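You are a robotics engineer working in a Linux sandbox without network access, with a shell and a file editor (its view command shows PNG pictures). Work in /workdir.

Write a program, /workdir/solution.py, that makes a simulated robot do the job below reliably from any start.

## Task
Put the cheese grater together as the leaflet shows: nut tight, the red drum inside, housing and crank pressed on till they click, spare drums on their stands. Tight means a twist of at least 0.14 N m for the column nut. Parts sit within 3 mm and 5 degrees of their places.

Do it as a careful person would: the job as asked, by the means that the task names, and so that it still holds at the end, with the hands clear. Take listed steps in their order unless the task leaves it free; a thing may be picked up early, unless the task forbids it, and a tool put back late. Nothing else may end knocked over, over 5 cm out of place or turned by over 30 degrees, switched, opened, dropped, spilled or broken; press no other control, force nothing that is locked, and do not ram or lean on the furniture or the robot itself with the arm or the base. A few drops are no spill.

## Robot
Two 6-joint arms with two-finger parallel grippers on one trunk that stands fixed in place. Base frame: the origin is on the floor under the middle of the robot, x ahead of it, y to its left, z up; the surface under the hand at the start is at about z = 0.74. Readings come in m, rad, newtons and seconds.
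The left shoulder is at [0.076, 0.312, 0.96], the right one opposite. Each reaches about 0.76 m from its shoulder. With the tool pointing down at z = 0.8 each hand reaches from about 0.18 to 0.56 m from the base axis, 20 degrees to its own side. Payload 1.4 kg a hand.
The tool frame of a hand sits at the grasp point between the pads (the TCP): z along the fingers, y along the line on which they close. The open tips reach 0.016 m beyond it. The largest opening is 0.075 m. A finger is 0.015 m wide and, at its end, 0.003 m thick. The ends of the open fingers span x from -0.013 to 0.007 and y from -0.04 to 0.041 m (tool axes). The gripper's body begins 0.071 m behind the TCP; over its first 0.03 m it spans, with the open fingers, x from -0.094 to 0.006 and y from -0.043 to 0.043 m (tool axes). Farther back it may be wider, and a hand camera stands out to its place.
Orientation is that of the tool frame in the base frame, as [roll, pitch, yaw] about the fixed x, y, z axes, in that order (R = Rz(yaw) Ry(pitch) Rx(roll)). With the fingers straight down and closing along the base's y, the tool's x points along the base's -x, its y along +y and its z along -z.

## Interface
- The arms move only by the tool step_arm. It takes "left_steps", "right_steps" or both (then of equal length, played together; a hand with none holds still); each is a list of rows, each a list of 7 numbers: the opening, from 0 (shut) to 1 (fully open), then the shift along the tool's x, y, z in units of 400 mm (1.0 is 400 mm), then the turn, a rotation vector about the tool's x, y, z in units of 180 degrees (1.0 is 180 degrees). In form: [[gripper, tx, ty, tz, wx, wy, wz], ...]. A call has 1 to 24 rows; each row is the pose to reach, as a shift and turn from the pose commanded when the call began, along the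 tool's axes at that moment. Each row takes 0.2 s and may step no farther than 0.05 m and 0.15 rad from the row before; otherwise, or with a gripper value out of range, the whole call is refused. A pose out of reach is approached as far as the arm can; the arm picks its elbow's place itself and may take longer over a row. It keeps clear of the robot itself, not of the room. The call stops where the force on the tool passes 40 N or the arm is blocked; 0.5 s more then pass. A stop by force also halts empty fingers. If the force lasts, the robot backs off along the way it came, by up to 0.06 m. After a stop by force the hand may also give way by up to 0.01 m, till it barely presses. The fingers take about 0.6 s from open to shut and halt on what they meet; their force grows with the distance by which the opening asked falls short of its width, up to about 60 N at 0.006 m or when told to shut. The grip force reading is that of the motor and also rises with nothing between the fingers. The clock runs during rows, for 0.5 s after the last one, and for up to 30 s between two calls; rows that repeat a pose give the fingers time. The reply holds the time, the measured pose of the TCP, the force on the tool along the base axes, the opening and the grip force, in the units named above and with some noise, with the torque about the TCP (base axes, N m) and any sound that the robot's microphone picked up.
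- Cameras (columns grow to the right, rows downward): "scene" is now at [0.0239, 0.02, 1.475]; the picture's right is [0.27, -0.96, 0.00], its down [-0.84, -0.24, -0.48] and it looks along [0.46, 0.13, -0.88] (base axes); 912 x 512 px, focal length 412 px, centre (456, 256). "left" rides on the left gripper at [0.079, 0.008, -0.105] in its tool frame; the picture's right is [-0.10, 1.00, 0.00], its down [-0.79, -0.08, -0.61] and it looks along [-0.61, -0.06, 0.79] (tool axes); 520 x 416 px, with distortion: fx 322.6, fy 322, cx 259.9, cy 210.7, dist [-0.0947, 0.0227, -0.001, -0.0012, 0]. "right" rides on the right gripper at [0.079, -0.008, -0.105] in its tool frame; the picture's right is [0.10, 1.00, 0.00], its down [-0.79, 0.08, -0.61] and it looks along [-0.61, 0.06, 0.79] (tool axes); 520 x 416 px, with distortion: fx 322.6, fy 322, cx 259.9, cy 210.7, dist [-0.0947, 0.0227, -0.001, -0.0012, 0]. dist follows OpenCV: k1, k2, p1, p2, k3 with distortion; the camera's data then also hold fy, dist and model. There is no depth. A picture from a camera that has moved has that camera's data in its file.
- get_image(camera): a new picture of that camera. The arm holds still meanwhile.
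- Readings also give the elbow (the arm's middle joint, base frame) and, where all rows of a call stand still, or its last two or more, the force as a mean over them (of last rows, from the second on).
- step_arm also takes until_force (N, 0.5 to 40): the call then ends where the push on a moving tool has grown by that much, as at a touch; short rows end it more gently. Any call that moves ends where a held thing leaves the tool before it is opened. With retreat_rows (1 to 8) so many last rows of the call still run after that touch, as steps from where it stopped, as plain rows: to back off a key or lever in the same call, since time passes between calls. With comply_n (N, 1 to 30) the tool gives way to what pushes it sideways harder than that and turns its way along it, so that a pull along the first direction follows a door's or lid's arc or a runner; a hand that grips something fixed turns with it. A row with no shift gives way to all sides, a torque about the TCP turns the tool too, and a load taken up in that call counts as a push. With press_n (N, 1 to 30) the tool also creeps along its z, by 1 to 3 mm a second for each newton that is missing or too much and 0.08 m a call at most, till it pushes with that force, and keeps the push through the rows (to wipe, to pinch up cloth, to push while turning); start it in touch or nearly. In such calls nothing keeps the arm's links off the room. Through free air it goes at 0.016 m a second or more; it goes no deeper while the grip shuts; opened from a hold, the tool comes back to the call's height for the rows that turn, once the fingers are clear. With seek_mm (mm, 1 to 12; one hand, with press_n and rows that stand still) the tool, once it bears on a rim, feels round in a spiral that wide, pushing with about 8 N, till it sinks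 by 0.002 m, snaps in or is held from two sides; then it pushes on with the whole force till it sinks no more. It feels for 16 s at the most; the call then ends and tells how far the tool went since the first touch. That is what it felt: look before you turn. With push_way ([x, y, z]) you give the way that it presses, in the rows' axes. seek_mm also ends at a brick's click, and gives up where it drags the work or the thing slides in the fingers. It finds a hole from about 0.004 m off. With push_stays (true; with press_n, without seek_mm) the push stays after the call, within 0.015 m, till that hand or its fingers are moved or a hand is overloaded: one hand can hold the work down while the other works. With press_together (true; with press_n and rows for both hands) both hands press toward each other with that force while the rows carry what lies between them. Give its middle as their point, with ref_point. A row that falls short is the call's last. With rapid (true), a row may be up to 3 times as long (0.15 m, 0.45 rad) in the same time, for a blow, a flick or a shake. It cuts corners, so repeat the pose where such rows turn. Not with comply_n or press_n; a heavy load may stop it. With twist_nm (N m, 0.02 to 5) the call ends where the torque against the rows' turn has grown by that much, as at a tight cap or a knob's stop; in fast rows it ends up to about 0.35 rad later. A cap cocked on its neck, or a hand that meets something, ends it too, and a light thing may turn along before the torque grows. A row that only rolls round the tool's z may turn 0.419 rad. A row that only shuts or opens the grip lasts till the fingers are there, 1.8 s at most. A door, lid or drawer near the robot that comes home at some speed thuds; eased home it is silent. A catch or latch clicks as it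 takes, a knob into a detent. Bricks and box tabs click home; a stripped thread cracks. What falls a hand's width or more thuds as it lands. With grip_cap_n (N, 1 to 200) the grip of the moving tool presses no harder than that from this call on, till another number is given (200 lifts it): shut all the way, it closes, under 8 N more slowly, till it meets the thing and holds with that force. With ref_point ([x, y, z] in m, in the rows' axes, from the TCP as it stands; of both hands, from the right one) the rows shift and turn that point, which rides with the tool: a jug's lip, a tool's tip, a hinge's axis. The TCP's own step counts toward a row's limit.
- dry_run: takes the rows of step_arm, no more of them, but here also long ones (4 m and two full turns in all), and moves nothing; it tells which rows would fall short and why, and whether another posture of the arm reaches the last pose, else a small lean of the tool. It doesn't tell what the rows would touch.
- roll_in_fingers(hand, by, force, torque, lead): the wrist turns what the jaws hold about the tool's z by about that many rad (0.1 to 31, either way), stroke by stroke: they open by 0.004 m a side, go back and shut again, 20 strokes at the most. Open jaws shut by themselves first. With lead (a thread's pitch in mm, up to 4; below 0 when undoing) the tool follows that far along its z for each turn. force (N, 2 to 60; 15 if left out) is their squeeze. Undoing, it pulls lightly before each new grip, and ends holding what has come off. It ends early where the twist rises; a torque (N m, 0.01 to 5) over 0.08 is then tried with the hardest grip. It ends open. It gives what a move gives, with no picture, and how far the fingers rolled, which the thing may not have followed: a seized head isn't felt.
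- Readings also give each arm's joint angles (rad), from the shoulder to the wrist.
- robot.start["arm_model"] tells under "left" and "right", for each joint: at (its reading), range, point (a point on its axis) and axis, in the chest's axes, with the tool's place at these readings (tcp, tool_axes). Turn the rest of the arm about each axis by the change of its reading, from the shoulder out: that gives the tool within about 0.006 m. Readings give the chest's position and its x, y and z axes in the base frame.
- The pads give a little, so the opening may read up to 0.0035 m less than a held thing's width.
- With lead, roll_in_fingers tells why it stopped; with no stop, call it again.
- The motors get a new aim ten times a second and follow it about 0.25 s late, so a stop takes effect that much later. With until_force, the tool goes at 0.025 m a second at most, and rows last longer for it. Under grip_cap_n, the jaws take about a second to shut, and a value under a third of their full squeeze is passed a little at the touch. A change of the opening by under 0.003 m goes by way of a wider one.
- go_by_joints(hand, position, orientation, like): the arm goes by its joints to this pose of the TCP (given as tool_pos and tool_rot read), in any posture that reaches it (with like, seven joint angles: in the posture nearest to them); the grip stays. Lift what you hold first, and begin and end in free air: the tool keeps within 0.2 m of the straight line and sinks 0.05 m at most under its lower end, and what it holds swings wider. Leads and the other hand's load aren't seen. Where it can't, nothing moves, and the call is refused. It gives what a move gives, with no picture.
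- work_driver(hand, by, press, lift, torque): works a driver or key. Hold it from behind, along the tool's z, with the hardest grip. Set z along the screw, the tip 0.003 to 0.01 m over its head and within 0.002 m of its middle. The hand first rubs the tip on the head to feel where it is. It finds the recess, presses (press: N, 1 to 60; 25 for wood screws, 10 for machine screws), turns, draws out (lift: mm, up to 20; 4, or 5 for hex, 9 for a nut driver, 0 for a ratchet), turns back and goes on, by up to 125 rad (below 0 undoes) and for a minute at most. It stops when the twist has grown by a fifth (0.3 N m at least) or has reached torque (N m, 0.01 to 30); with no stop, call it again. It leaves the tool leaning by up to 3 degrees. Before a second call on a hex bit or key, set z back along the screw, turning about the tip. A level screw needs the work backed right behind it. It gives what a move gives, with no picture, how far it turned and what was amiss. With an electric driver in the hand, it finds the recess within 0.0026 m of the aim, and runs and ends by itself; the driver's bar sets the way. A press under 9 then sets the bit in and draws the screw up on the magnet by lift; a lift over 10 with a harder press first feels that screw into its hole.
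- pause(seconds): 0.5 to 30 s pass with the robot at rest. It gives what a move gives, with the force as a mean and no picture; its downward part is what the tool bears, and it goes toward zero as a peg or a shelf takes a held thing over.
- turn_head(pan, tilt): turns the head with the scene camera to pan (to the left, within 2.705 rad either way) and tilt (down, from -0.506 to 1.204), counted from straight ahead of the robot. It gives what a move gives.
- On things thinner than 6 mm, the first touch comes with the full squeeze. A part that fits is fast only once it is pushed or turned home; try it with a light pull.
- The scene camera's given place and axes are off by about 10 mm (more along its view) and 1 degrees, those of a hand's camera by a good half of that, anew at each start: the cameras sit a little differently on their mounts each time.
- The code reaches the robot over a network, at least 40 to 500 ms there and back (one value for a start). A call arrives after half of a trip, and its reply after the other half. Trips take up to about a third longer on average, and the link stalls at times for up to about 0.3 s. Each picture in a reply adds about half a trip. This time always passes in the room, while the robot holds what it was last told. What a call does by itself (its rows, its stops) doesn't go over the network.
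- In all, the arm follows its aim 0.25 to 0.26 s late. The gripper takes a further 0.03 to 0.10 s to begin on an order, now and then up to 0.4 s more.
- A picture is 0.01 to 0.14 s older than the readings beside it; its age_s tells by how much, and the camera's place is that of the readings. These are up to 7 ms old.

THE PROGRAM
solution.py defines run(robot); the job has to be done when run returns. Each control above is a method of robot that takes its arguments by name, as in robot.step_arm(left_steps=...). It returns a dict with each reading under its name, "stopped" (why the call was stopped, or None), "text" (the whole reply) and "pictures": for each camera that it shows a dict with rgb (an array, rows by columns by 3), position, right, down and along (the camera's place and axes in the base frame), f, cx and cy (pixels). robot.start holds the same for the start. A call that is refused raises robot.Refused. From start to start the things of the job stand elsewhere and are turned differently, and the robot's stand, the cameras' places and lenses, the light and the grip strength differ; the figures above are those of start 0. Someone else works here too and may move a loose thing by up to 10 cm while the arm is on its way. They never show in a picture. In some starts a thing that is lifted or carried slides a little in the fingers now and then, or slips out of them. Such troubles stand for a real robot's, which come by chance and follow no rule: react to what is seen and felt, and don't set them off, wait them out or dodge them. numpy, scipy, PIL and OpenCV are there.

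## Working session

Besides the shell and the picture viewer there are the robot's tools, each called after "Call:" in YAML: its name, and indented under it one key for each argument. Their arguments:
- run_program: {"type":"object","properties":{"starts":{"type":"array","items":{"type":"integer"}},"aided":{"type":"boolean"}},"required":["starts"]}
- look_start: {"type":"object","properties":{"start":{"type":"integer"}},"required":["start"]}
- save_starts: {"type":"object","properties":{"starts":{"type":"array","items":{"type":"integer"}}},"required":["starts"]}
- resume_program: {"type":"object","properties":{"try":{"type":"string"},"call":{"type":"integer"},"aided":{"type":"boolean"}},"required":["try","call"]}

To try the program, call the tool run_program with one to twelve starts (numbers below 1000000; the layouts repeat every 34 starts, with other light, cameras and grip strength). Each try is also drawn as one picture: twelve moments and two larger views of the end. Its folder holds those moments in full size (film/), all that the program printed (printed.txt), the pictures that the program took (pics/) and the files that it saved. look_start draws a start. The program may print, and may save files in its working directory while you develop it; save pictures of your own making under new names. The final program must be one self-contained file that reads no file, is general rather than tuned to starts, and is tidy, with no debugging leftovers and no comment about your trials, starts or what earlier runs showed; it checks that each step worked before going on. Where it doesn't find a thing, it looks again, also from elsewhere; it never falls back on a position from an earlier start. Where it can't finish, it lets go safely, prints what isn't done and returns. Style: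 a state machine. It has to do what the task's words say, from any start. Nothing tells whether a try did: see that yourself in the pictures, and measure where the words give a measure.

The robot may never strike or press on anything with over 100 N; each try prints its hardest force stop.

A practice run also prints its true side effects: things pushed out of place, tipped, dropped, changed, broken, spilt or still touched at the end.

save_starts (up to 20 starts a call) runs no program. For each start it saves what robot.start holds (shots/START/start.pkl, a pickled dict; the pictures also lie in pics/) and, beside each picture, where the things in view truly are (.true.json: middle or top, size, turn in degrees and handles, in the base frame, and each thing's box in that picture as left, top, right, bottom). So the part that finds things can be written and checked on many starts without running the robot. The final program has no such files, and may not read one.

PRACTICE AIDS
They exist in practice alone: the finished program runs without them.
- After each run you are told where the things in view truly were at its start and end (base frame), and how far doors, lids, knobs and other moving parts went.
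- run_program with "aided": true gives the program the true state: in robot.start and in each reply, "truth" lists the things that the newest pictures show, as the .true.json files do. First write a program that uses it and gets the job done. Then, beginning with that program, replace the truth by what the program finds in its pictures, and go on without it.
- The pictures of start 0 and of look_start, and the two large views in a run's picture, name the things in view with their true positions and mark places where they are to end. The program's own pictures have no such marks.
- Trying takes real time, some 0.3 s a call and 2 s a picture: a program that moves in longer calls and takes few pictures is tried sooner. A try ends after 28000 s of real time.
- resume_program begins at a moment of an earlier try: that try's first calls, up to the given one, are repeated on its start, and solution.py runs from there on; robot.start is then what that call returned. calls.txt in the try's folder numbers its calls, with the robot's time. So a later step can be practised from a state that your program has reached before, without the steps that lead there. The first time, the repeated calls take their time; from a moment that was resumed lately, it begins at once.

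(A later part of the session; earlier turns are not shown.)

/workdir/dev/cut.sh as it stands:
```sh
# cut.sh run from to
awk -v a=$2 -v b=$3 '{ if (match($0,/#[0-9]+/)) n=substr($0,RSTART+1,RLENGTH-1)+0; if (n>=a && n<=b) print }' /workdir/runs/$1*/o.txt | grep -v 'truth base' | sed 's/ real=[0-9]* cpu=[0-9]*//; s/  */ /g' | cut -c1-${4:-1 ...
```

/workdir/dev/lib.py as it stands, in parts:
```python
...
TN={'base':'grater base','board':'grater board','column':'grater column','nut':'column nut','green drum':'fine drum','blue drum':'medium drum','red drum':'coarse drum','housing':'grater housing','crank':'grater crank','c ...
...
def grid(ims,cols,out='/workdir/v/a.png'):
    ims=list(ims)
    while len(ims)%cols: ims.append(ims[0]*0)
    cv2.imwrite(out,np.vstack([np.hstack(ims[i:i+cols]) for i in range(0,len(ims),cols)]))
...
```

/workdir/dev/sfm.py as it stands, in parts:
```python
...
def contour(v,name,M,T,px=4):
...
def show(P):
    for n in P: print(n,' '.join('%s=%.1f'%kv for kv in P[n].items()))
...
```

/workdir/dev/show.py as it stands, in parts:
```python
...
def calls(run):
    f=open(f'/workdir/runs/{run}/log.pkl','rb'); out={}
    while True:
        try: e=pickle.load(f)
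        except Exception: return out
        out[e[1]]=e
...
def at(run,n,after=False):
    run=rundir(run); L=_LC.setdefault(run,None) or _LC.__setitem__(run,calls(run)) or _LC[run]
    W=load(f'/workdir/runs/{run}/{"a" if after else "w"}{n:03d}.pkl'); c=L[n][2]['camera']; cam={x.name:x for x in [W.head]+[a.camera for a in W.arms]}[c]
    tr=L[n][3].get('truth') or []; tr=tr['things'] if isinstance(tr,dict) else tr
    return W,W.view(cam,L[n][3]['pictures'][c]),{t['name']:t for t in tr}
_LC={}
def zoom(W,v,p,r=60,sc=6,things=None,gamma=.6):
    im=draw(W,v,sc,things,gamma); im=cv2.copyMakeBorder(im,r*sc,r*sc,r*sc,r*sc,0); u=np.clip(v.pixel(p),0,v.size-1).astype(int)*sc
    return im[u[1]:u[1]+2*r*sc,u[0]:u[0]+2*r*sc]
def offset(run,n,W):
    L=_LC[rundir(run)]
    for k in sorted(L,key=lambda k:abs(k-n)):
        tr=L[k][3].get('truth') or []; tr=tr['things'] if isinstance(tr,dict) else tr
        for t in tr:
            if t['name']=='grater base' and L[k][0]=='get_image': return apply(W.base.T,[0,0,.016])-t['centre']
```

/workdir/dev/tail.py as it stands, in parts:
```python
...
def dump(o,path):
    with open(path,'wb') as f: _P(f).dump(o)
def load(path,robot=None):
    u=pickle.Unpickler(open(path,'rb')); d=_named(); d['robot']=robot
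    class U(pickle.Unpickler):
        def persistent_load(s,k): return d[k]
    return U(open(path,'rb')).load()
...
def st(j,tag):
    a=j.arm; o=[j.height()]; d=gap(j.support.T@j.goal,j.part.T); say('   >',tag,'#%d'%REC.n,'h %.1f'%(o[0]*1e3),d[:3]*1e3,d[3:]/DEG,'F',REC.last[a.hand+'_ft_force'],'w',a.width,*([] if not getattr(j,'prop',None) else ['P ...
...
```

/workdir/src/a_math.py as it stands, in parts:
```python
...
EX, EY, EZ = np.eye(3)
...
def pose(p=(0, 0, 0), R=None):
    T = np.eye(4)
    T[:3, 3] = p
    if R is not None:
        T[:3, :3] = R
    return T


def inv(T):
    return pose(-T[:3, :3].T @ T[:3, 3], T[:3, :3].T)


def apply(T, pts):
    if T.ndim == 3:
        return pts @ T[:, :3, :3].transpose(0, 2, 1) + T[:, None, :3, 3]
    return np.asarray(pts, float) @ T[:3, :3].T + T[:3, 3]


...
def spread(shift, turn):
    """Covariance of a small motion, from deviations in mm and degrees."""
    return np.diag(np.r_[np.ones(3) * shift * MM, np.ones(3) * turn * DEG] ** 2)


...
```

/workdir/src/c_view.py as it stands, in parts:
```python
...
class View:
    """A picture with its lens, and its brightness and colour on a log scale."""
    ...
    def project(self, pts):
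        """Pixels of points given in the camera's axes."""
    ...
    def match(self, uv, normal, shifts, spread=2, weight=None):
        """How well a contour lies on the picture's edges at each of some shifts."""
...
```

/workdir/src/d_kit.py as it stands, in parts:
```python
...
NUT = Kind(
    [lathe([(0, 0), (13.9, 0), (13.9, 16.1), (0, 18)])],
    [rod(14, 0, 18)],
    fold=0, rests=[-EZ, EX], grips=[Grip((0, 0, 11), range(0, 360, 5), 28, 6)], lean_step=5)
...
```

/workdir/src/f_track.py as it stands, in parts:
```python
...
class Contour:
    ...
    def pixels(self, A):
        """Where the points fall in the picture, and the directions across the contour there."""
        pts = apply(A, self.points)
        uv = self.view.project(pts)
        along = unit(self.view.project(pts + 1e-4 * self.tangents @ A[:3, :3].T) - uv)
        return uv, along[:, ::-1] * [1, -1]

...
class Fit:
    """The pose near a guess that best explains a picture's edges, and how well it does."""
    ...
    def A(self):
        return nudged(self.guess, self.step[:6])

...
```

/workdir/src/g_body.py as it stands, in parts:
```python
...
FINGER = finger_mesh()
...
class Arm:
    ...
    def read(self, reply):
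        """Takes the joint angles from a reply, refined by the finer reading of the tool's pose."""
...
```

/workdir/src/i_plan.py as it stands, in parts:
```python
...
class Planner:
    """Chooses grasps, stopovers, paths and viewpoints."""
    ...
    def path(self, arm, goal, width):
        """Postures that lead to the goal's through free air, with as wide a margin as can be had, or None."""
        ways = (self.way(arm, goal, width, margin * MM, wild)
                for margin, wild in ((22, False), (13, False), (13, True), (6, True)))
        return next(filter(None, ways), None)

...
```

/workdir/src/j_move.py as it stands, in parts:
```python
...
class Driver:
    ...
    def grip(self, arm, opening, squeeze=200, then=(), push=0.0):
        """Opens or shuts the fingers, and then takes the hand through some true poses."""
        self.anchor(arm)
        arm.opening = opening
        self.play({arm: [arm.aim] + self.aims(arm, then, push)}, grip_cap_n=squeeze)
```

```bash
cd /workdir; bash dev/cut.sh 031_start34 25 130 150
```

```text
 #25 pic scene
== #25 t=72 inspect column
 #27 pic right
 column True q0.68 n474 s0 d[ 0.1 0. -0. -0. 0. -0. ] err [-8.1 6.8 -0.9] tilt 0.3/0
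 find column True 1.10 err [-8.1 6.8 -0.9] tilt 0.3/0
== #27 t=78 plan column
 plan right tilt 40 at [ -0. -44.4 51.7] w 0.034 seat True cost 1.2
== #27 t=78 pick column
 #29 pic right
 column True q0.81 n354 s1 d[ 1.1 0.8 0.3 0.3 -0.2 0.1] err [-10.2 6.7 -0.2] tilt 0.5/0
== #31 t=87 carry column
 #33 pic right
 column True q0.83 n312 s3 d[ 1.2 -0. 2. -0.7 0.5 0.1] err [-8.9 6.6 0.6] tilt 1.1/1
 #34 NOTE stopped in row 9 (right hand): the held thing left the tool; the commanded pose is now the measured one []
PRINT Trouble: stopped in row 9 (right hand): the held thing left the tool; the commanded pose is now the measured one.
== #34 t=92 recover column
== #38 t=96 search column
 #41 pic scene
 column False q0.17 n133 s10 d[ 0.8 -1.4 -2. -1. 0.1 1.1] err [17. 47.4 39.5] tilt 13.9/10
 column True q0.81 n83 s1 d[-0.7 0.2 -2.1 0.5 -0.7 -0.5] err [-1.5 4.3 -9.6] tilt 9.7/10
 find column True 1.23 err [-1.5 4.3 -9.6] tilt 9.7/10
== #41 t=103 inspect column
 #43 pic right
 column True q0.79 n463 s0 d[ 0. 0. -0. 0. -0. -0.] err [-8. 7.6 -1.9] tilt 9.3/10
 find column True 0.98 err [-8. 7.6 -1.9] tilt 9.3/10
== #43 t=112 plan column
 plan left tilt 40 at [ -3.4 -41. 51.7] w 0.03 seat True cost 1.2
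== #43 t=112 pick column
 #47 pic left
 column True q0.84 n512 s5 d[-1.9 2.7 -1.1 0.7 -0.4 -0.3] err [-8.5 5.1 0.4] tilt 9.1/10
== #51 t=132 carry column
 #53 pic left
 column True q0.85 n464 s1 d[-0.2 -0.2 -0.8 -0.7 0.4 0.1] err [-8.2 5.4 1.2] tilt 9.4/10
 #55 pic left
 column True q0.81 n463 s0 d[-0. 0. -0. -0. 0.1 -0. ] err [-8.6 4.2 -0.8] tilt 0.6/0
== #55 t=139 fit column
 #59 pic left
 column True q0.81 n464 s0 d[-0.1 0. -0.1 -0. 0. -0. ] err [-9.9 2.9 -0.2] tilt 0.4/0
 > to 6 #60 h 10.6 [ 0.8 0.2 10.6] [-0.4 -0.1 0.1] F [0.5, 0.5, 1.3] w 0.0294
 > to -1 #61 h 1.4 [ 0.5 -0. 1.4] [-0.3 0. 0. ] F [-2.0, 0.6, 2.7] w 0.0294
== #63 t=150 verify column
 #64 pic left
 column True q0.78 n432 s1 d[ 0.6 -0.1 -1.8 0.7 0.1 0.5] err [-9.5 3.2 0.2] tilt 0.6/1
 misfit 1.7 mm 0.6 deg in base [54.5 6.8 15.6]
 truth column [0.558, 0.057, 0.81] -90.0 1
== #64 t=150 choose column
 #65 pic scene
 nut True q0.92 n17 s3 d[-0. -0.1 0.2 0.1 -0.2 -0. ] err [-10. 4. 0.8] tilt 0.8/0
== #65 t=150 inspect nut
 #68 pic right
 nut True q0.87 n104 s0 d[ 0. -0. -0.1 0.1 -0.5 0.4] err [-9.7 5.8 0.8] tilt 0.7/0
 find nut True 1.28 err [-9.7 5.8 0.8] tilt 0.7/0
== #68 t=161 plan nut
 plan right tilt 44 at [-7.9 0.7 17.2] w 0.028 seat True cost 2.6
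== #68 t=161 pick nut
 #70 pic right
 nut True q0.87 n103 s9 d[-2.9 -0. 1.8 -1.6 3.1 -0.5] err [-8.5 4. 1.1] tilt 0.5/0
== #72 t=168 carry nut
 #74 pic right
 nut True q0.66 n104 s6 d[ 0.9 -0.4 -1.5 -0.2 -0.9 1.9] err [-9.6 3.2 1. ] tilt 2.0/0
 #76 pic right
 nut True q0.78 n102 s9 d[ 0.4 0.3 -1.8 0.1 0.3 -0.5] err [-11.1 -0.4 2.8] tilt 1.7/3
== #76 t=174 fit nut
 #79 pic right
 nut True q0.73 n99 s13 d[ 0.3 0. -2.3 0.8 0.3 -0.3] err [-11.7 -2.2 2.7] tilt 0.8/2
 > to 3 #80 h 14.2 [ 1.8 1.6 14.2] [ 0.8 -0.4 0.1] F [-5.3, -3.3, 3.5] w 0.0267
 > to 3 #82 h 14.1 [ 2.7 2.9 14.1] [ 0.7 -0.9 0. ] F [2.6, 2.0, 4.4] w 0.0267
 #84 pic right
 nut True q0.76 n99 s5 d[ 0.1 -0. -0.6 0.4 0.2 -0.3] err [-11.4 -2.2 2.7] tilt 0.3/1
 #86 pic left
 > to 3 #87 h 13.4 [ 2.7 2.4 13.4] [ 1.5 -0.6 -0. ] F [3.8, 1.0, 4.9] w 0.0267
 > to 3 #91 h 13.6 [ 2.8 1.8 13.6] [ 0.7 -0.7 0. ] F [1.9, 0.5, 4.9] w 0.0267
 #93 pic right
 nut True q0.73 n97 s1 d[ 0.1 0. -0.6 0.1 0.1 -0.1] err [-12.6 -2.6 2.7] tilt 0.3/1
 > to 3 #94 h 12.7 [ 1.7 2.3 12.7] [ 0.6 -0.8 -0.2] F [-1.3, -0.7, 3.0] w 0.0267
 > to 3 #98 h 13.2 [ 4.1 2.8 13.2] [ 0.6 -0.9 0.1] F [-1.9, -2.2, 3.9] w 0.0267
 #100 pic right
 nut True q0.74 n95 s1 d[ 0.1 -0. -0.6 0.1 0.1 -0.1] err [-11.6 -3.6 3.4] tilt 0.1/1
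 > to 3 #101 h 13.2 [ 1.8 0.6 13.2] [ 0.7 -0.5 0. ] F [-0.8, -0.9, 4.4] w 0.0267
 > to 3 #103 h 13.3 [ 1.3 3.2 13.3] [ 0.7 -0.6 0.1] F [3.8, 0.7, 4.2] w 0.0267
 #106 pic right
 nut True q0.75 n94 s2 d[ 0.1 0. -0.6 0.3 0.1 -0. ] err [-11.5 -4.8 2.5] tilt 0.5/1
 #108 pic left
 > to 3 #109 h 13.6 [ 3.2 2.7 13.6] [ 1.4 -0.3 0.3] F [-3.7, -1.7, 4.1] w 0.0267
 > to 3 #111 h 13.4 [ 1.2 1.7 13.4] [ 0.6 -0.9 0.2] F [-6.6, -4.1, 4.6] w 0.0267
 #114 pic right
 nut True q0.74 n94 s0 d[ 0. 0. 0.1 0.1 0. -0. ] err [-12.6 -2.9 3. ] tilt 0.2/1
 > to 3 #115 h 12.6 [ 3.6 3.3 12.6] [ 0.4 -0.5 -0.2] F [-3.1, -2.3, 4.1] w 0.0267
 > to 3 #119 h 12.9 [ 2.5 -0.2 12.9] [ 0.7 -0.4 0.1] F [-2.1, -1.5, 2.5] w 0.0267
 #123 pic right
 nut True q0.75 n94 s0 d[ 0. -0.1 -0.1 0.1 0. 0. ] err [-12.2 -3.2 3.1] tilt 0.5/1
 > to 3 #124 h 12.8 [ 0.4 4.3 12.8] [ 1.1 -0.7 0. ] F [0.7, 0.5, 4.2] w 0.0267
 > to 3 #128 h 13.4 [ 4.5 2.8 13.4] [ 0.6 -0.8 0.2] F [-2.1, -0.9, 2.7] w 0.0267
```

```bash
cd /workdir; cat dev/show.py; python3 dev/show.py 031_start34 70 74 84 86
```

```text
"""show.py run n n n : pictures with the belief (as of the next saved state) drawn in"""
exec(open('/workdir/dev/lib.py').read()); VERBOSE=0; exec(open('/workdir/dev/tail.py').read())
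def calls(run):
    f=open(f'/workdir/runs/{run}/log.pkl','rb'); out={}
    while True:
        try: e=pickle.load(f)
        except Exception: return out
        out[e[1]]=e
def rundir(r): return os.path.basename(sorted(glob.glob(f'/workdir/runs/{r}*'))[0])
def world_at(run,n,after=False):
    if not after: return load(f'/workdir/runs/{run}/w{n:03d}.pkl')
    fs=sorted((int(os.path.basename(f)[1:-4])+(.5 if '/s' in f[-10:] else 0),f) for f in glob.glob(f'/workdir/runs/{run}/[sw][0-9]*.pkl'))
    f=([f for k,f in fs if k>n] or [fs[-1][1]])[0]; o=load(f); return o if isinstance(o,World) else o[0].world
if __name__=='__main__' and len(sys.argv)>2 and sys.argv[0].endswith('show.py'):
    run=rundir(sys.argv[1]); L=calls(run); ims=[]
    for a in sys.argv[2:]:
        raw=a.endswith('r'); n=int(a.rstrip('r')); c=L[n][2]['camera']; p=L[n][3]['pictures'][c]
        f=f'/workdir/runs/{run}/a{n:03d}.pkl'; W=load(f) if os.path.exists(f) else world_at(run,n)
        cam={x.name:x for x in [W.head]+[a.camera for a in W.arms]}[c]; v=W.view(cam,p)
        im=draw(W,v,1.7 if len(sys.argv)>3 else 2.4,things=[W.leaflet] if raw else None)
        if c=='scene' and len(sys.argv)>3: im=im[150:721,333:1217]
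        ims.append(im)
    grid(ims,min(2,len(ims)))
def at(run,n,after=False):
    run=rundir(run); L=_LC.setdefault(run,None) or _LC.__setitem__(run,calls(run)) or _LC[run]
    W=load(f'/workdir/runs/{run}/{"a" if after else "w"}{n:03d}.pkl'); c=L[n][2]['camera']; cam={x.name:x for x in [W.head]+[a.camera for a in W.arms]}[c]
    tr=L[n][3].get('truth') or []; tr=tr['things'] if isinstance(tr,dict) else tr
    return W,W.view(cam,L[n][3]['pictures'][c]),{t['name']:t for t in tr}
_LC={}
def zoom(W,v,p,r=60,sc=6,things=None,gamma=.6):
    im=draw(W,v,sc,things,gamma); im=cv2.copyMakeBorder(im,r*sc,r*sc,r*sc,r*sc,0); u=np.clip(v.pixel(p),0,v.size-1).astype(int)*sc
    return im[u[1]:u[1]+2*r*sc,u[0]:u[0]+2*r*sc]
def offset(run,n,W):
    L=_LC[rundir(run)]
    for k in sorted(L,key=lambda k:abs(k-n)):
        tr=L[k][3].get('truth') or []; tr=tr['things'] if isinstance(tr,dict) else tr
        for t in tr:
            if t['name']=='grater base' and L[k][0]=='get_image': return apply(W.base.T,[0,0,.016])-t['centre']
```

View /workdir/v/a.png

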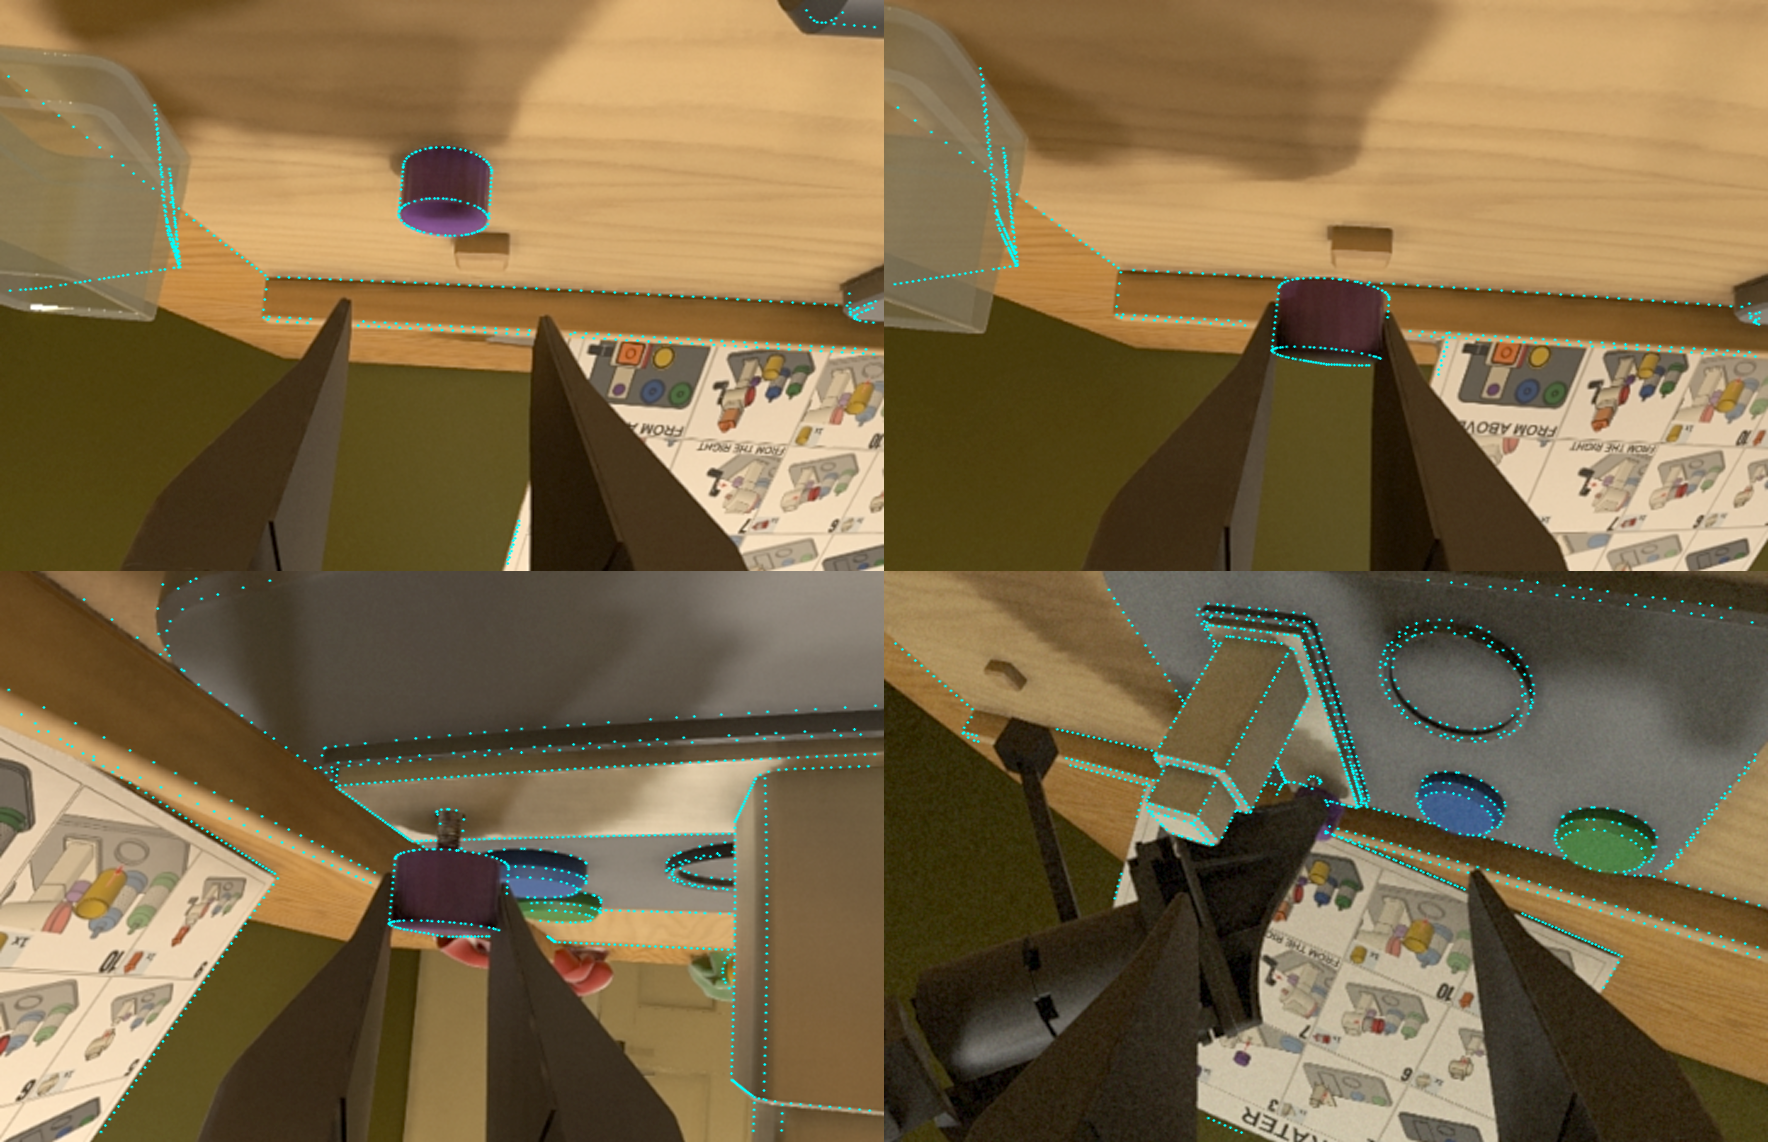

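```bash
cd /workdir; cat > /tmp/z.py <<'E'
import sys; sys.argv=['x']
exec(open('/workdir/dev/show.py').read())
ims=[]
for r,n in [('031_start34',74),('031_start34',84),('031_start36',61),('031_start36',69)]:
    try: W,v,tr=at(r,n,True)
    except Exception as e: print(r,n,e); continue
    p=W.parts['nut']; ims.append(zoom(W,v,p.middle,50,5,[p]))
    ims.append(zoom(W,v,p.middle,50,5,[W.leaflet]))
grid(ims,4)
E
bash dev/cut.sh 031_start36 49 90 150; python3 /tmp/z.py
```

```text
 #49 pic scene
 nut True q0.92 n20 s1 d[ 0. -0.1 0.2 -0.1 -0.1 -0.3] err [ 1.2 -0.9 -0.9] tilt 0.3/0
== #49 t=122 inspect nut
 #53 pic left
 nut True q0.88 n107 s0 d[-0. 0. -0.2 0.1 -0.3 0.1] err [-2.2 -0.7 3.2] tilt 2.2/0
 find nut True 1.32 err [-2.2 -0.7 3.2] tilt 2.2/0
== #53 t=136 plan nut
 plan left tilt 28 at [-5.5 2.6 19.1] w 0.028 seat True cost 1.2
== #53 t=136 pick nut
 #55 pic left
 nut True q0.79 n99 s5 d[-0.1 -0.1 0.4 -1.3 -3.7 1.6] err [-1.8 -0.9 3. ] tilt 1.1/0
== #57 t=143 carry nut
 #59 pic left
 nut True q0.75 n85 s5 d[-0.2 -0.8 -3.3 0.4 -0.1 0.1] err [-3.7 2. 4.4] tilt 1.5/0
 #61 pic left
 nut True q0.77 n86 s2 d[-0.1 -0.1 -1. 0.6 -0. 0. ] err [-4.5 2.1 2.6] tilt 0.2/2
== #61 t=148 fit nut
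 #64 pic left
 nut True q0.75 n86 s1 d[ 0. 0.1 0.1 0. -0.1 0.3] err [-5.2 1.9 3.4] tilt 0.3/2
 > to 3 #65 h 14.8 [ 1.2 -0.2 14.8] [-0.1 -0.5 -0.1] F [-2.5, 1.3, 6.5] w 0.0267
 > to 3 #68 h 14.6 [ 1.7 -0.9 14.6] [-0.4 -0.6 0. ] F [0.9, -1.4, 6.9] w 0.0267
 #70 pic left
 nut True q0.74 n86 s0 d[-0. 0. -0.1 0.3 -0.1 0.1] err [-4.4 2. 3.5] tilt 0.4/2
 #72 pic right
 nut False q0.19 n33 s9 d[ 0.5 0.2 -0.1 0. 0.1 -0.1] err [-5. 1.7 3.7] tilt 0.3/2
 > to 3 #73 h 15.0 [ 2.3 -0.7 15. ] [-0.4 -0.7 0.1] F [-2.8, 0.8, 3.6] w 0.0267
 > to 3 #76 h 14.2 [ 1.3 -2. 14.2] [-0.1 -0.2 0. ] F [-1.8, 1.2, 7.1] w 0.0267
 #79 pic left
 nut True q0.73 n86 s0 d[-0. -0. -0.1 0. 0. 0. ] err [-5. 1.6 3.5] tilt 0.1/2
 > to 3 #80 h 13.7 [-1.6 -0.3 13.7] [-0.1 -0.3 -0.1] F [-3.2, 1.6, 4.8] w 0.0267
 > to 3 #82 h 14.0 [ 2.3 -0. 14. ] [-0.2 -0.4 -0. ] F [1.6, -0.5, 6.1] w 0.0267
 #86 pic left
 nut True q0.76 n86 s1 d[ 0. -0. -0.1 0.3 -0.1 0.1] err [-5.4 1.3 3.1] tilt 0.2/2
 > to 3 #87 h 14.3 [-0.3 -1.5 14.3] [-0.2 -0.3 0. ] F [1.4, -0.5, 6.1] w 0.0267
 > to 3 #89 h 13.9 [-0.3 0.2 13.9] [-0.1 -0.4 -0. ] F [-5.4, 2.7, 5.6] w 0.0267
031_start36 69 [Errno 2] No such file or directory: '/workdir/runs/031_start36/a069.pkl'
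```

View /workdir/v/a.png

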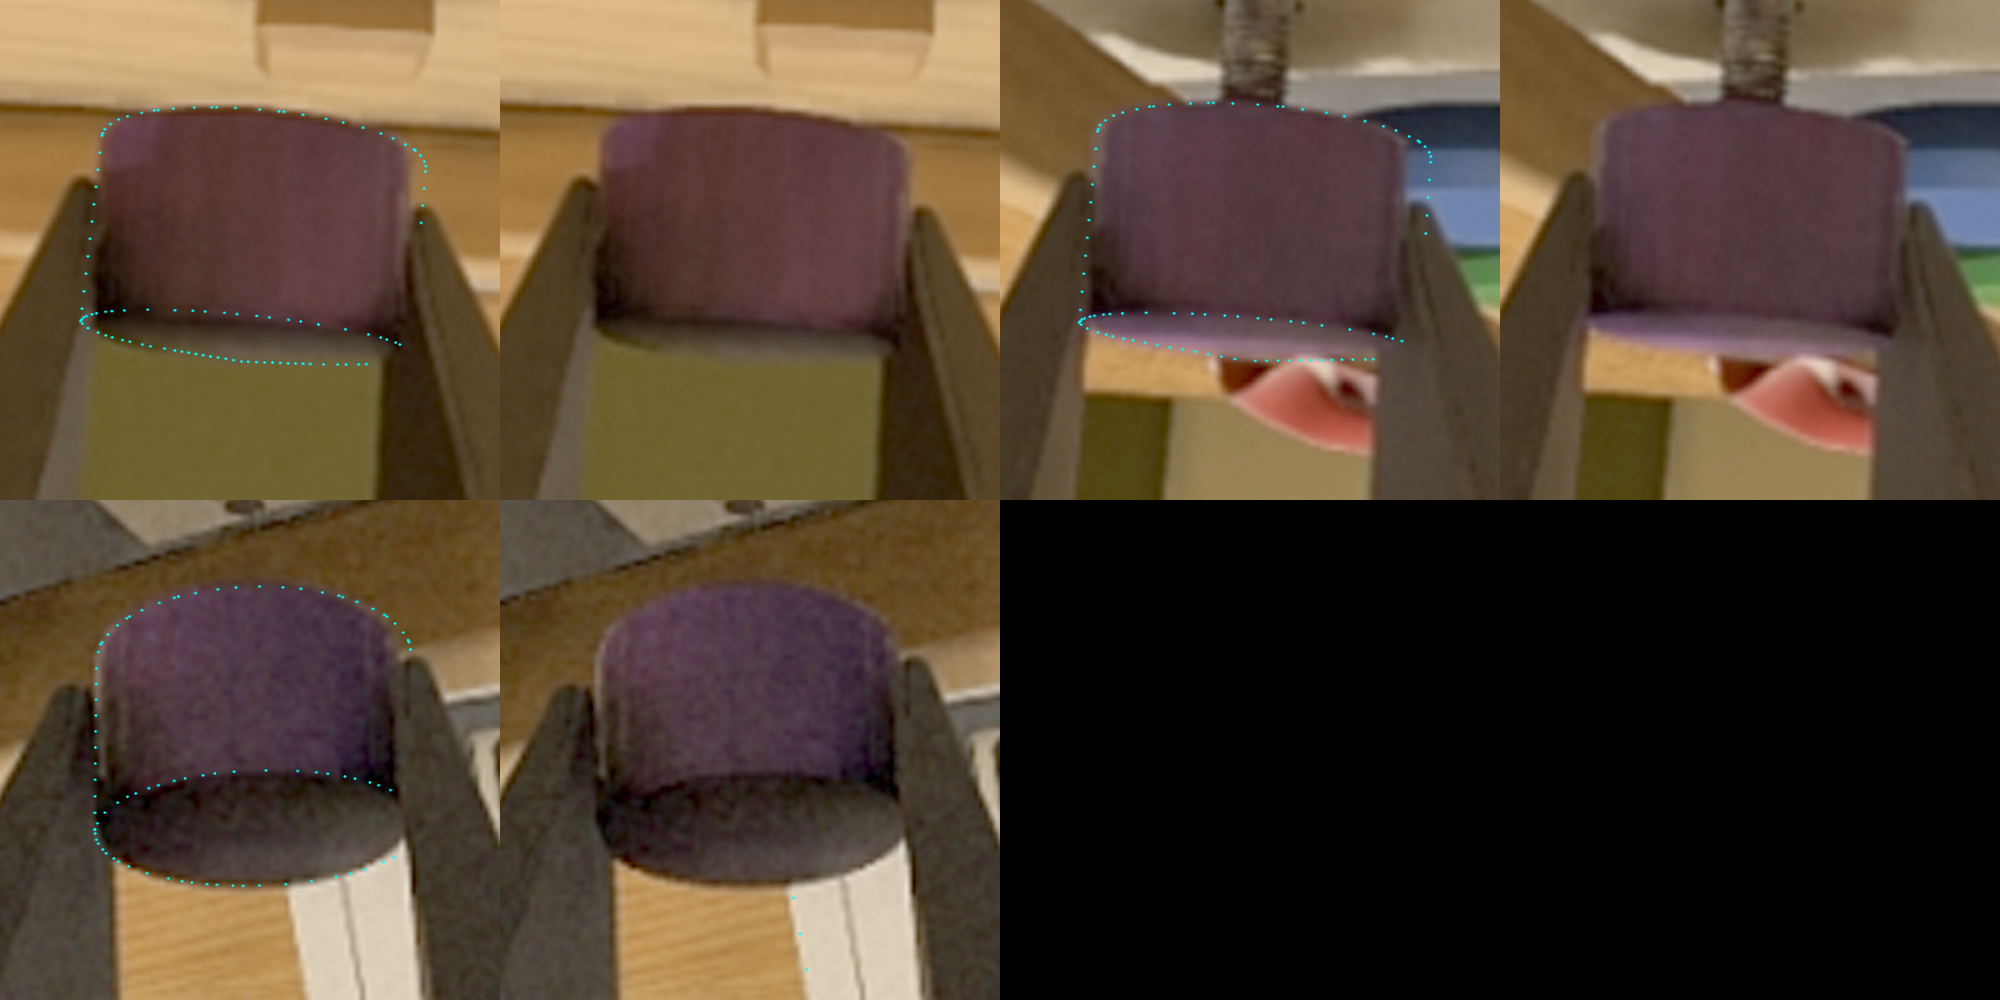

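```bash
cd /workdir; cat > dev/replay.py <<'E'
"""replay.py 'run globs' [part] : replays pick..first dab with present code, prints error of the part relative to its support"""
import sys; A=sys.argv[1:]; sys.argv=['x']
exec(open('/workdir/dev/show.py').read())
import re as _re
class Stop(Exception): pass
class Play:
    class Refused(Exception): pass
    def __init__(s,L,n,end): s.L,s.n,s.end=L,n,end; s.last=[L[k][3] for k in sorted(L) if k<=n and L[k][0]!='get_image'][-1]; s.tr={}
    def __getattr__(s,name):
        def f(**kw):
            if name=='get_image':
                while s.L[s.n+1][0]!='get_image' or s.L[s.n+1][2]!=kw:
                    s.n+=1
                    if s.n>=s.end: raise Stop
                    if s.L[s.n][0]!='get_image':
                        s.last=s.L[s.n][3]
                        for a in s.job.world.arms: a.read(s.last)
                s.n+=1; r=s.L[s.n][3]; tr=r.get('truth') or []; tr=tr['things'] if isinstance(tr,dict) else tr; s.tr={t['name']:t for t in tr}
                return r
            if s.n>=s.end: raise Stop
            want='grip_cap_n' in kw
            if want:
                while 'grip_cap_n' not in s.L[s.n+1][2] and s.L[s.n+1][0]!='get_image': s.n+=1
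            if s.L[s.n+1][0]!='get_image' and ('grip_cap_n' in s.L[s.n+1][2])==want: s.n+=1; s.last=s.L[s.n][3]
            return s.last
        return f
Planner.path=lambda s,a,g,w:[g]
def cases(globs):
    for r in sorted(x for g in globs.split(',') for x in glob.glob(f'/workdir/runs/{g}*')):
        pick=None; state=None
        for l in open(r+'/o.txt'):
            m=_re.match(r'== #(\d+) .*cpu=\d+ (\w+) ?(.*)',l)
            if m:
                state=m[2]
                if state=='pick': pick=(int(m[1]),m[3])
            m=_re.match(r'  #(\d+) pic',l)
            if m and state=='fit' and pick and ' pic '+hand in l: yield os.path.basename(r),pick[0],int(m[1]),pick[1]; pick=None
            if l.startswith('   plan'): hand=l.split()[1]
def replay(r,n,end):
    if r not in _LC: _LC.clear(); _LC[r]=calls(r)
    P=Play(_LC[r],n,end); job,name=load(f'/workdir/runs/{r}/s{n:03d}.pkl',P); P.job=job; st=getattr(job,name)
    try:
        while st.__name__ in ('pick','carry','fit'): st=st()
    except Stop: pass
    except Mishap as m: return job,P,str(m)
    return job,P,None
if __name__=='__main__':
  E={}
  for r,n,end,part in cases(A[0]):
    if len(A)>1 and part not in A[1].split(','): continue
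    job,P,bad=replay(r,n,end); W=job.world; p=job.part
    if bad or TN[part] not in P.tr: print(r,n,part,bad); continue
    e=(p.middle-P.tr[TN[part]]['centre']-offset(r,end,W))*1e3; E.setdefault(part,[]).append((r[-2:],e))
  for k,v in E.items():
    e=np.array([x[1] for x in v]); print(k,'mean',e.mean(0),'sd',e.std(0),' '.join('%s:%s'%(a,','.join('%.1f'%x for x in b)) for a,b in v if np.abs(b-np.median(e,0)).max()>1.3))
E
export OMP_NUM_THREADS=1; time (python3 dev/replay.py 025,031 nut,column,housing,cup,chute > /tmp/a.txt 2>&1 & python3 dev/replay.py 025,031 'pusher,green drum,blue drum,red drum,crank' > /tmp/b.txt 2>&1; wait); cat /tmp/a.txt /tmp/b.txt
```

```text
column mean [ 1.1  0.4 -0.4] sd [0.7 0.4 0.6] 87:2.6,-0.1,-0.1
nut mean [-1.4 -0.1  1.9] sd [2.3 4.  1. ] 39:1.1,1.1,1.0 47:-2.3,0.5,2.1 53:1.3,1.7,1.3 34:-3.4,-7.5,2.7 34:-3.3,0.1,2.2 36:-4.2,2.8,3.4 36:-5.7,2.3,3.5 43:0.0,-1.3,1.0 52:0.1,-0.2,-0.0 61:-5.0,-10.4,1.0 61:-1.1,7.7,3.4 73:1.5,1.3,2.1
housing mean [1.2 1.1 0.2] sd [0.8 0.7 0.6] 47:2.4,1.1,0.2
chute mean [0.5 0.5 0.8] sd [0.4 0.3 0.5] 
cup mean [0.3 0.3 0.8] sd [0.4 0.5 0.3] 
green drum mean [ 0.4 -0.2  0.6] sd [1.3 0.9 0.5] 39:-1.6,0.8,0.5 73:-1.6,1.0,1.2
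blue drum mean [0.6 0.2 0.6] sd [0.8 0.8 0.6] 39:-0.2,1.7,1.8 73:-0.8,1.1,1.1
red drum mean [ 0.8 -0.6  0.2] sd [0.6 0.7 0.4] 73:-0.4,-1.4,-0.4
crank mean [1.4 0.2 0.3] sd [1.5 0.5 0.6] 39:3.5,-0.4,0.1 49:-0.4,-0.4,0.1 43:-1.3,0.9,0.9
pusher mean [-0.4  0.4  1. ] sd [0.9 0.5 0.9] 52:-1.7,0.6,-0.7
real	1m40.548s
user	3m4.397s
sys	0m4.283s
```

```bash
cd /workdir; cat > dev/c4.py <<'E'
import sys; sys.argv=['x']; __name__='y'
exec(open('/workdir/dev/replay.py').read())
D=[]
for r,n,end,part in cases('024,025,031'):
    if part!='nut': continue
    for k in range(n,end+1):
        if os.path.exists(f'/workdir/runs/{r}/a{k:03d}.pkl'):
            try: W,v,tr=at(r,k,True)
            except Exception as e: continue
            p=W.parts['nut']
            if TN['nut'] not in tr: continue
            arm=[a for a in W.arms if a.camera is v.camera][0]
            T=p.T.copy(); T[:3,3]+=tr[TN['nut']]['centre']+offset(r,k,W)-p.middle
            D.append(dict(r=r,k=k,rgb=v.rgb,focal=v.focal,centre=v.centre,dist=v.dist,A=inv(v.T)@p.T,truth=inv(v.T)@T,cam=v.camera.local,width=arm.width,held=arm.load is not None,end=k==end,hand=arm.hand))
pickle.dump(D,open('/tmp/nuts.pkl','wb'))
E
OMP_NUM_THREADS=1 python3 dev/c4.py; cat > dev/c5.py <<'E'
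exec(open('/workdir/dev/lib.py').read())
D=pickle.load(open('/tmp/nuts.pkl','rb')); ims=[]
for d in D:
    if not d['end']: continue
    v=View(d['rgb'],d['focal'],d['centre'],d['dist'],None); Tt=inv(d['cam'])
    sc=[(FINGER, Tt @ np.diag([1, s, 1, 1]) @ pose(EY * d['width'] / 2)) for s in (1, -1)]
    f=Fit(v,NUT,d['truth'],spread(np.array([1.5,1.5,3]),3),sc)
    m=lambda A: apply(A,NUT.mesh.middle)*1e3
    print(d['r'],d['k'],d['hand'][0],'q%.2f'%f.quality,'fit-truth',m(f.A)-m(d['truth']),'belief-truth',m(d['A'])-m(d['truth']),'fit in tool',apply(d['cam'],m(f.A)*1e-3)*1e3)
    S=4; im=cv2.resize(v.rgb[...,::-1],None,fx=S,fy=S,interpolation=cv2.INTER_CUBIC); im=(255*(im/255.)**.6).astype(np.uint8)
    for u in f.contour.pixels(f.A)[0]: cv2.circle(im,tuple(np.round(((u+.5)*S-.5)*16).astype(int)),12,(255,255,0),-1,cv2.LINE_AA,4)
    u=v.project(m(f.A)).astype(int)*S; ims.append(im[u[1]-160:u[1]+160,u[0]-190:u[0]+190])
grid(ims[-15:],5)
E
python3 dev/c5.py
```

```text
024_start37 57 r q0.82 fit-truth [-0.01  0.73 -1.28] belief-truth [ 0.    0.74 -1.33] fit in tool [ 0.1  -0.02 11.4 ]
024_start44 59 r q0.84 fit-truth [-0.3   0.87 -1.4 ] belief-truth [-0.29  0.88 -1.3 ] fit in tool [-1.39  0.07 13.14]
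024_start55 68 r q0.93 fit-truth [-0.49  1.02 -1.66] belief-truth [-0.49  1.02 -1.62] fit in tool [ 0.7   0.17 10.47]
024_start64 58 r q0.79 fit-truth [-0.44  1.24 -2.68] belief-truth [-0.65  1.   -1.41] fit in tool [-0.27  0.09 10.75]
025_start39 58 r q0.91 fit-truth [ 1.37 -0.18 -1.43] belief-truth [ 1.37 -0.2  -1.17] fit in tool [-1.19  0.23 11.04]
025_start47 68 r q0.28 fit-truth [ 2.29 -2.78  0.57] belief-truth [ 0.73  1.25 -2.78] fit in tool [ 1.54  1.89 15.11]
025_start49 57 r q0.93 fit-truth [-0.24  0.95 -1.55] belief-truth [-0.22  0.95 -1.53] fit in tool [-2.12  0.2  10.39]
025_start53 64 r q0.85 fit-truth [ 1.59 -0.37 -1.73] belief-truth [ 1.61 -0.36 -1.87] fit in tool [-1.63 -0.05 11.94]
031_start34 79 r q0.70 fit-truth [-0.    1.14 -2.36] belief-truth [ 0.4   1.69 -8.49] fit in tool [ 2.19  0.39 10.99]
031_start34 181 l q0.31 fit-truth [ 1.16 -5.69 -3.55] belief-truth [-0.09  1.16 -3.75] fit in tool [10.61  1.55 15.96]
031_start36 64 l q0.75 fit-truth [ 0.77  1.29 -5.33] belief-truth [ 0.95  1.29 -5.9 ] fit in tool [ 0.79 -0.24 10.9 ]
031_start36 162 l q0.33 fit-truth [ 1.14  1.15 -4.86] belief-truth [ 1.42  1.57 -6.76] fit in tool [ 2.4  -0.77  9.32]
031_start40 62 l q0.87 fit-truth [-0.02  0.28 -1.58] belief-truth [-0.03  0.28 -1.55] fit in tool [-4.28 -0.04 11.19]
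031_start43 72 r q0.77 fit-truth [-0.43  1.01 -1.62] belief-truth [-0.64  0.87 -1.26] fit in tool [ 1.33  0.41 12.83]
031_start52 60 r q0.95 fit-truth [ 0.16  0.19 -0.09] belief-truth [0.16 0.18 0.07] fit in tool [ 1.42  0.03 11.65]
031_start61 76 r q0.59 fit-truth [0.75 0.92 1.12] belief-truth [  1.59   1.9  -11.28] fit in tool [-0.04  0.31 16.98]
031_start61 172 l q0.75 fit-truth [ 1.57  1.85 -7.03] belief-truth [ 1.68  1.85 -8.11] fit in tool [ 0.43  0.13 10.41]
031_start73 59 r q0.89 fit-truth [ 1.8   0.18 -2.34] belief-truth [ 1.81  0.17 -2.24] fit in tool [-2.17  0.   12.37]
031_start87 78 r q0.87 fit-truth [ 0.88  0.34 -1.59] belief-truth [ 0.89  0.34 -1.43] fit in tool [-3.15 -0.23 11.35]
```

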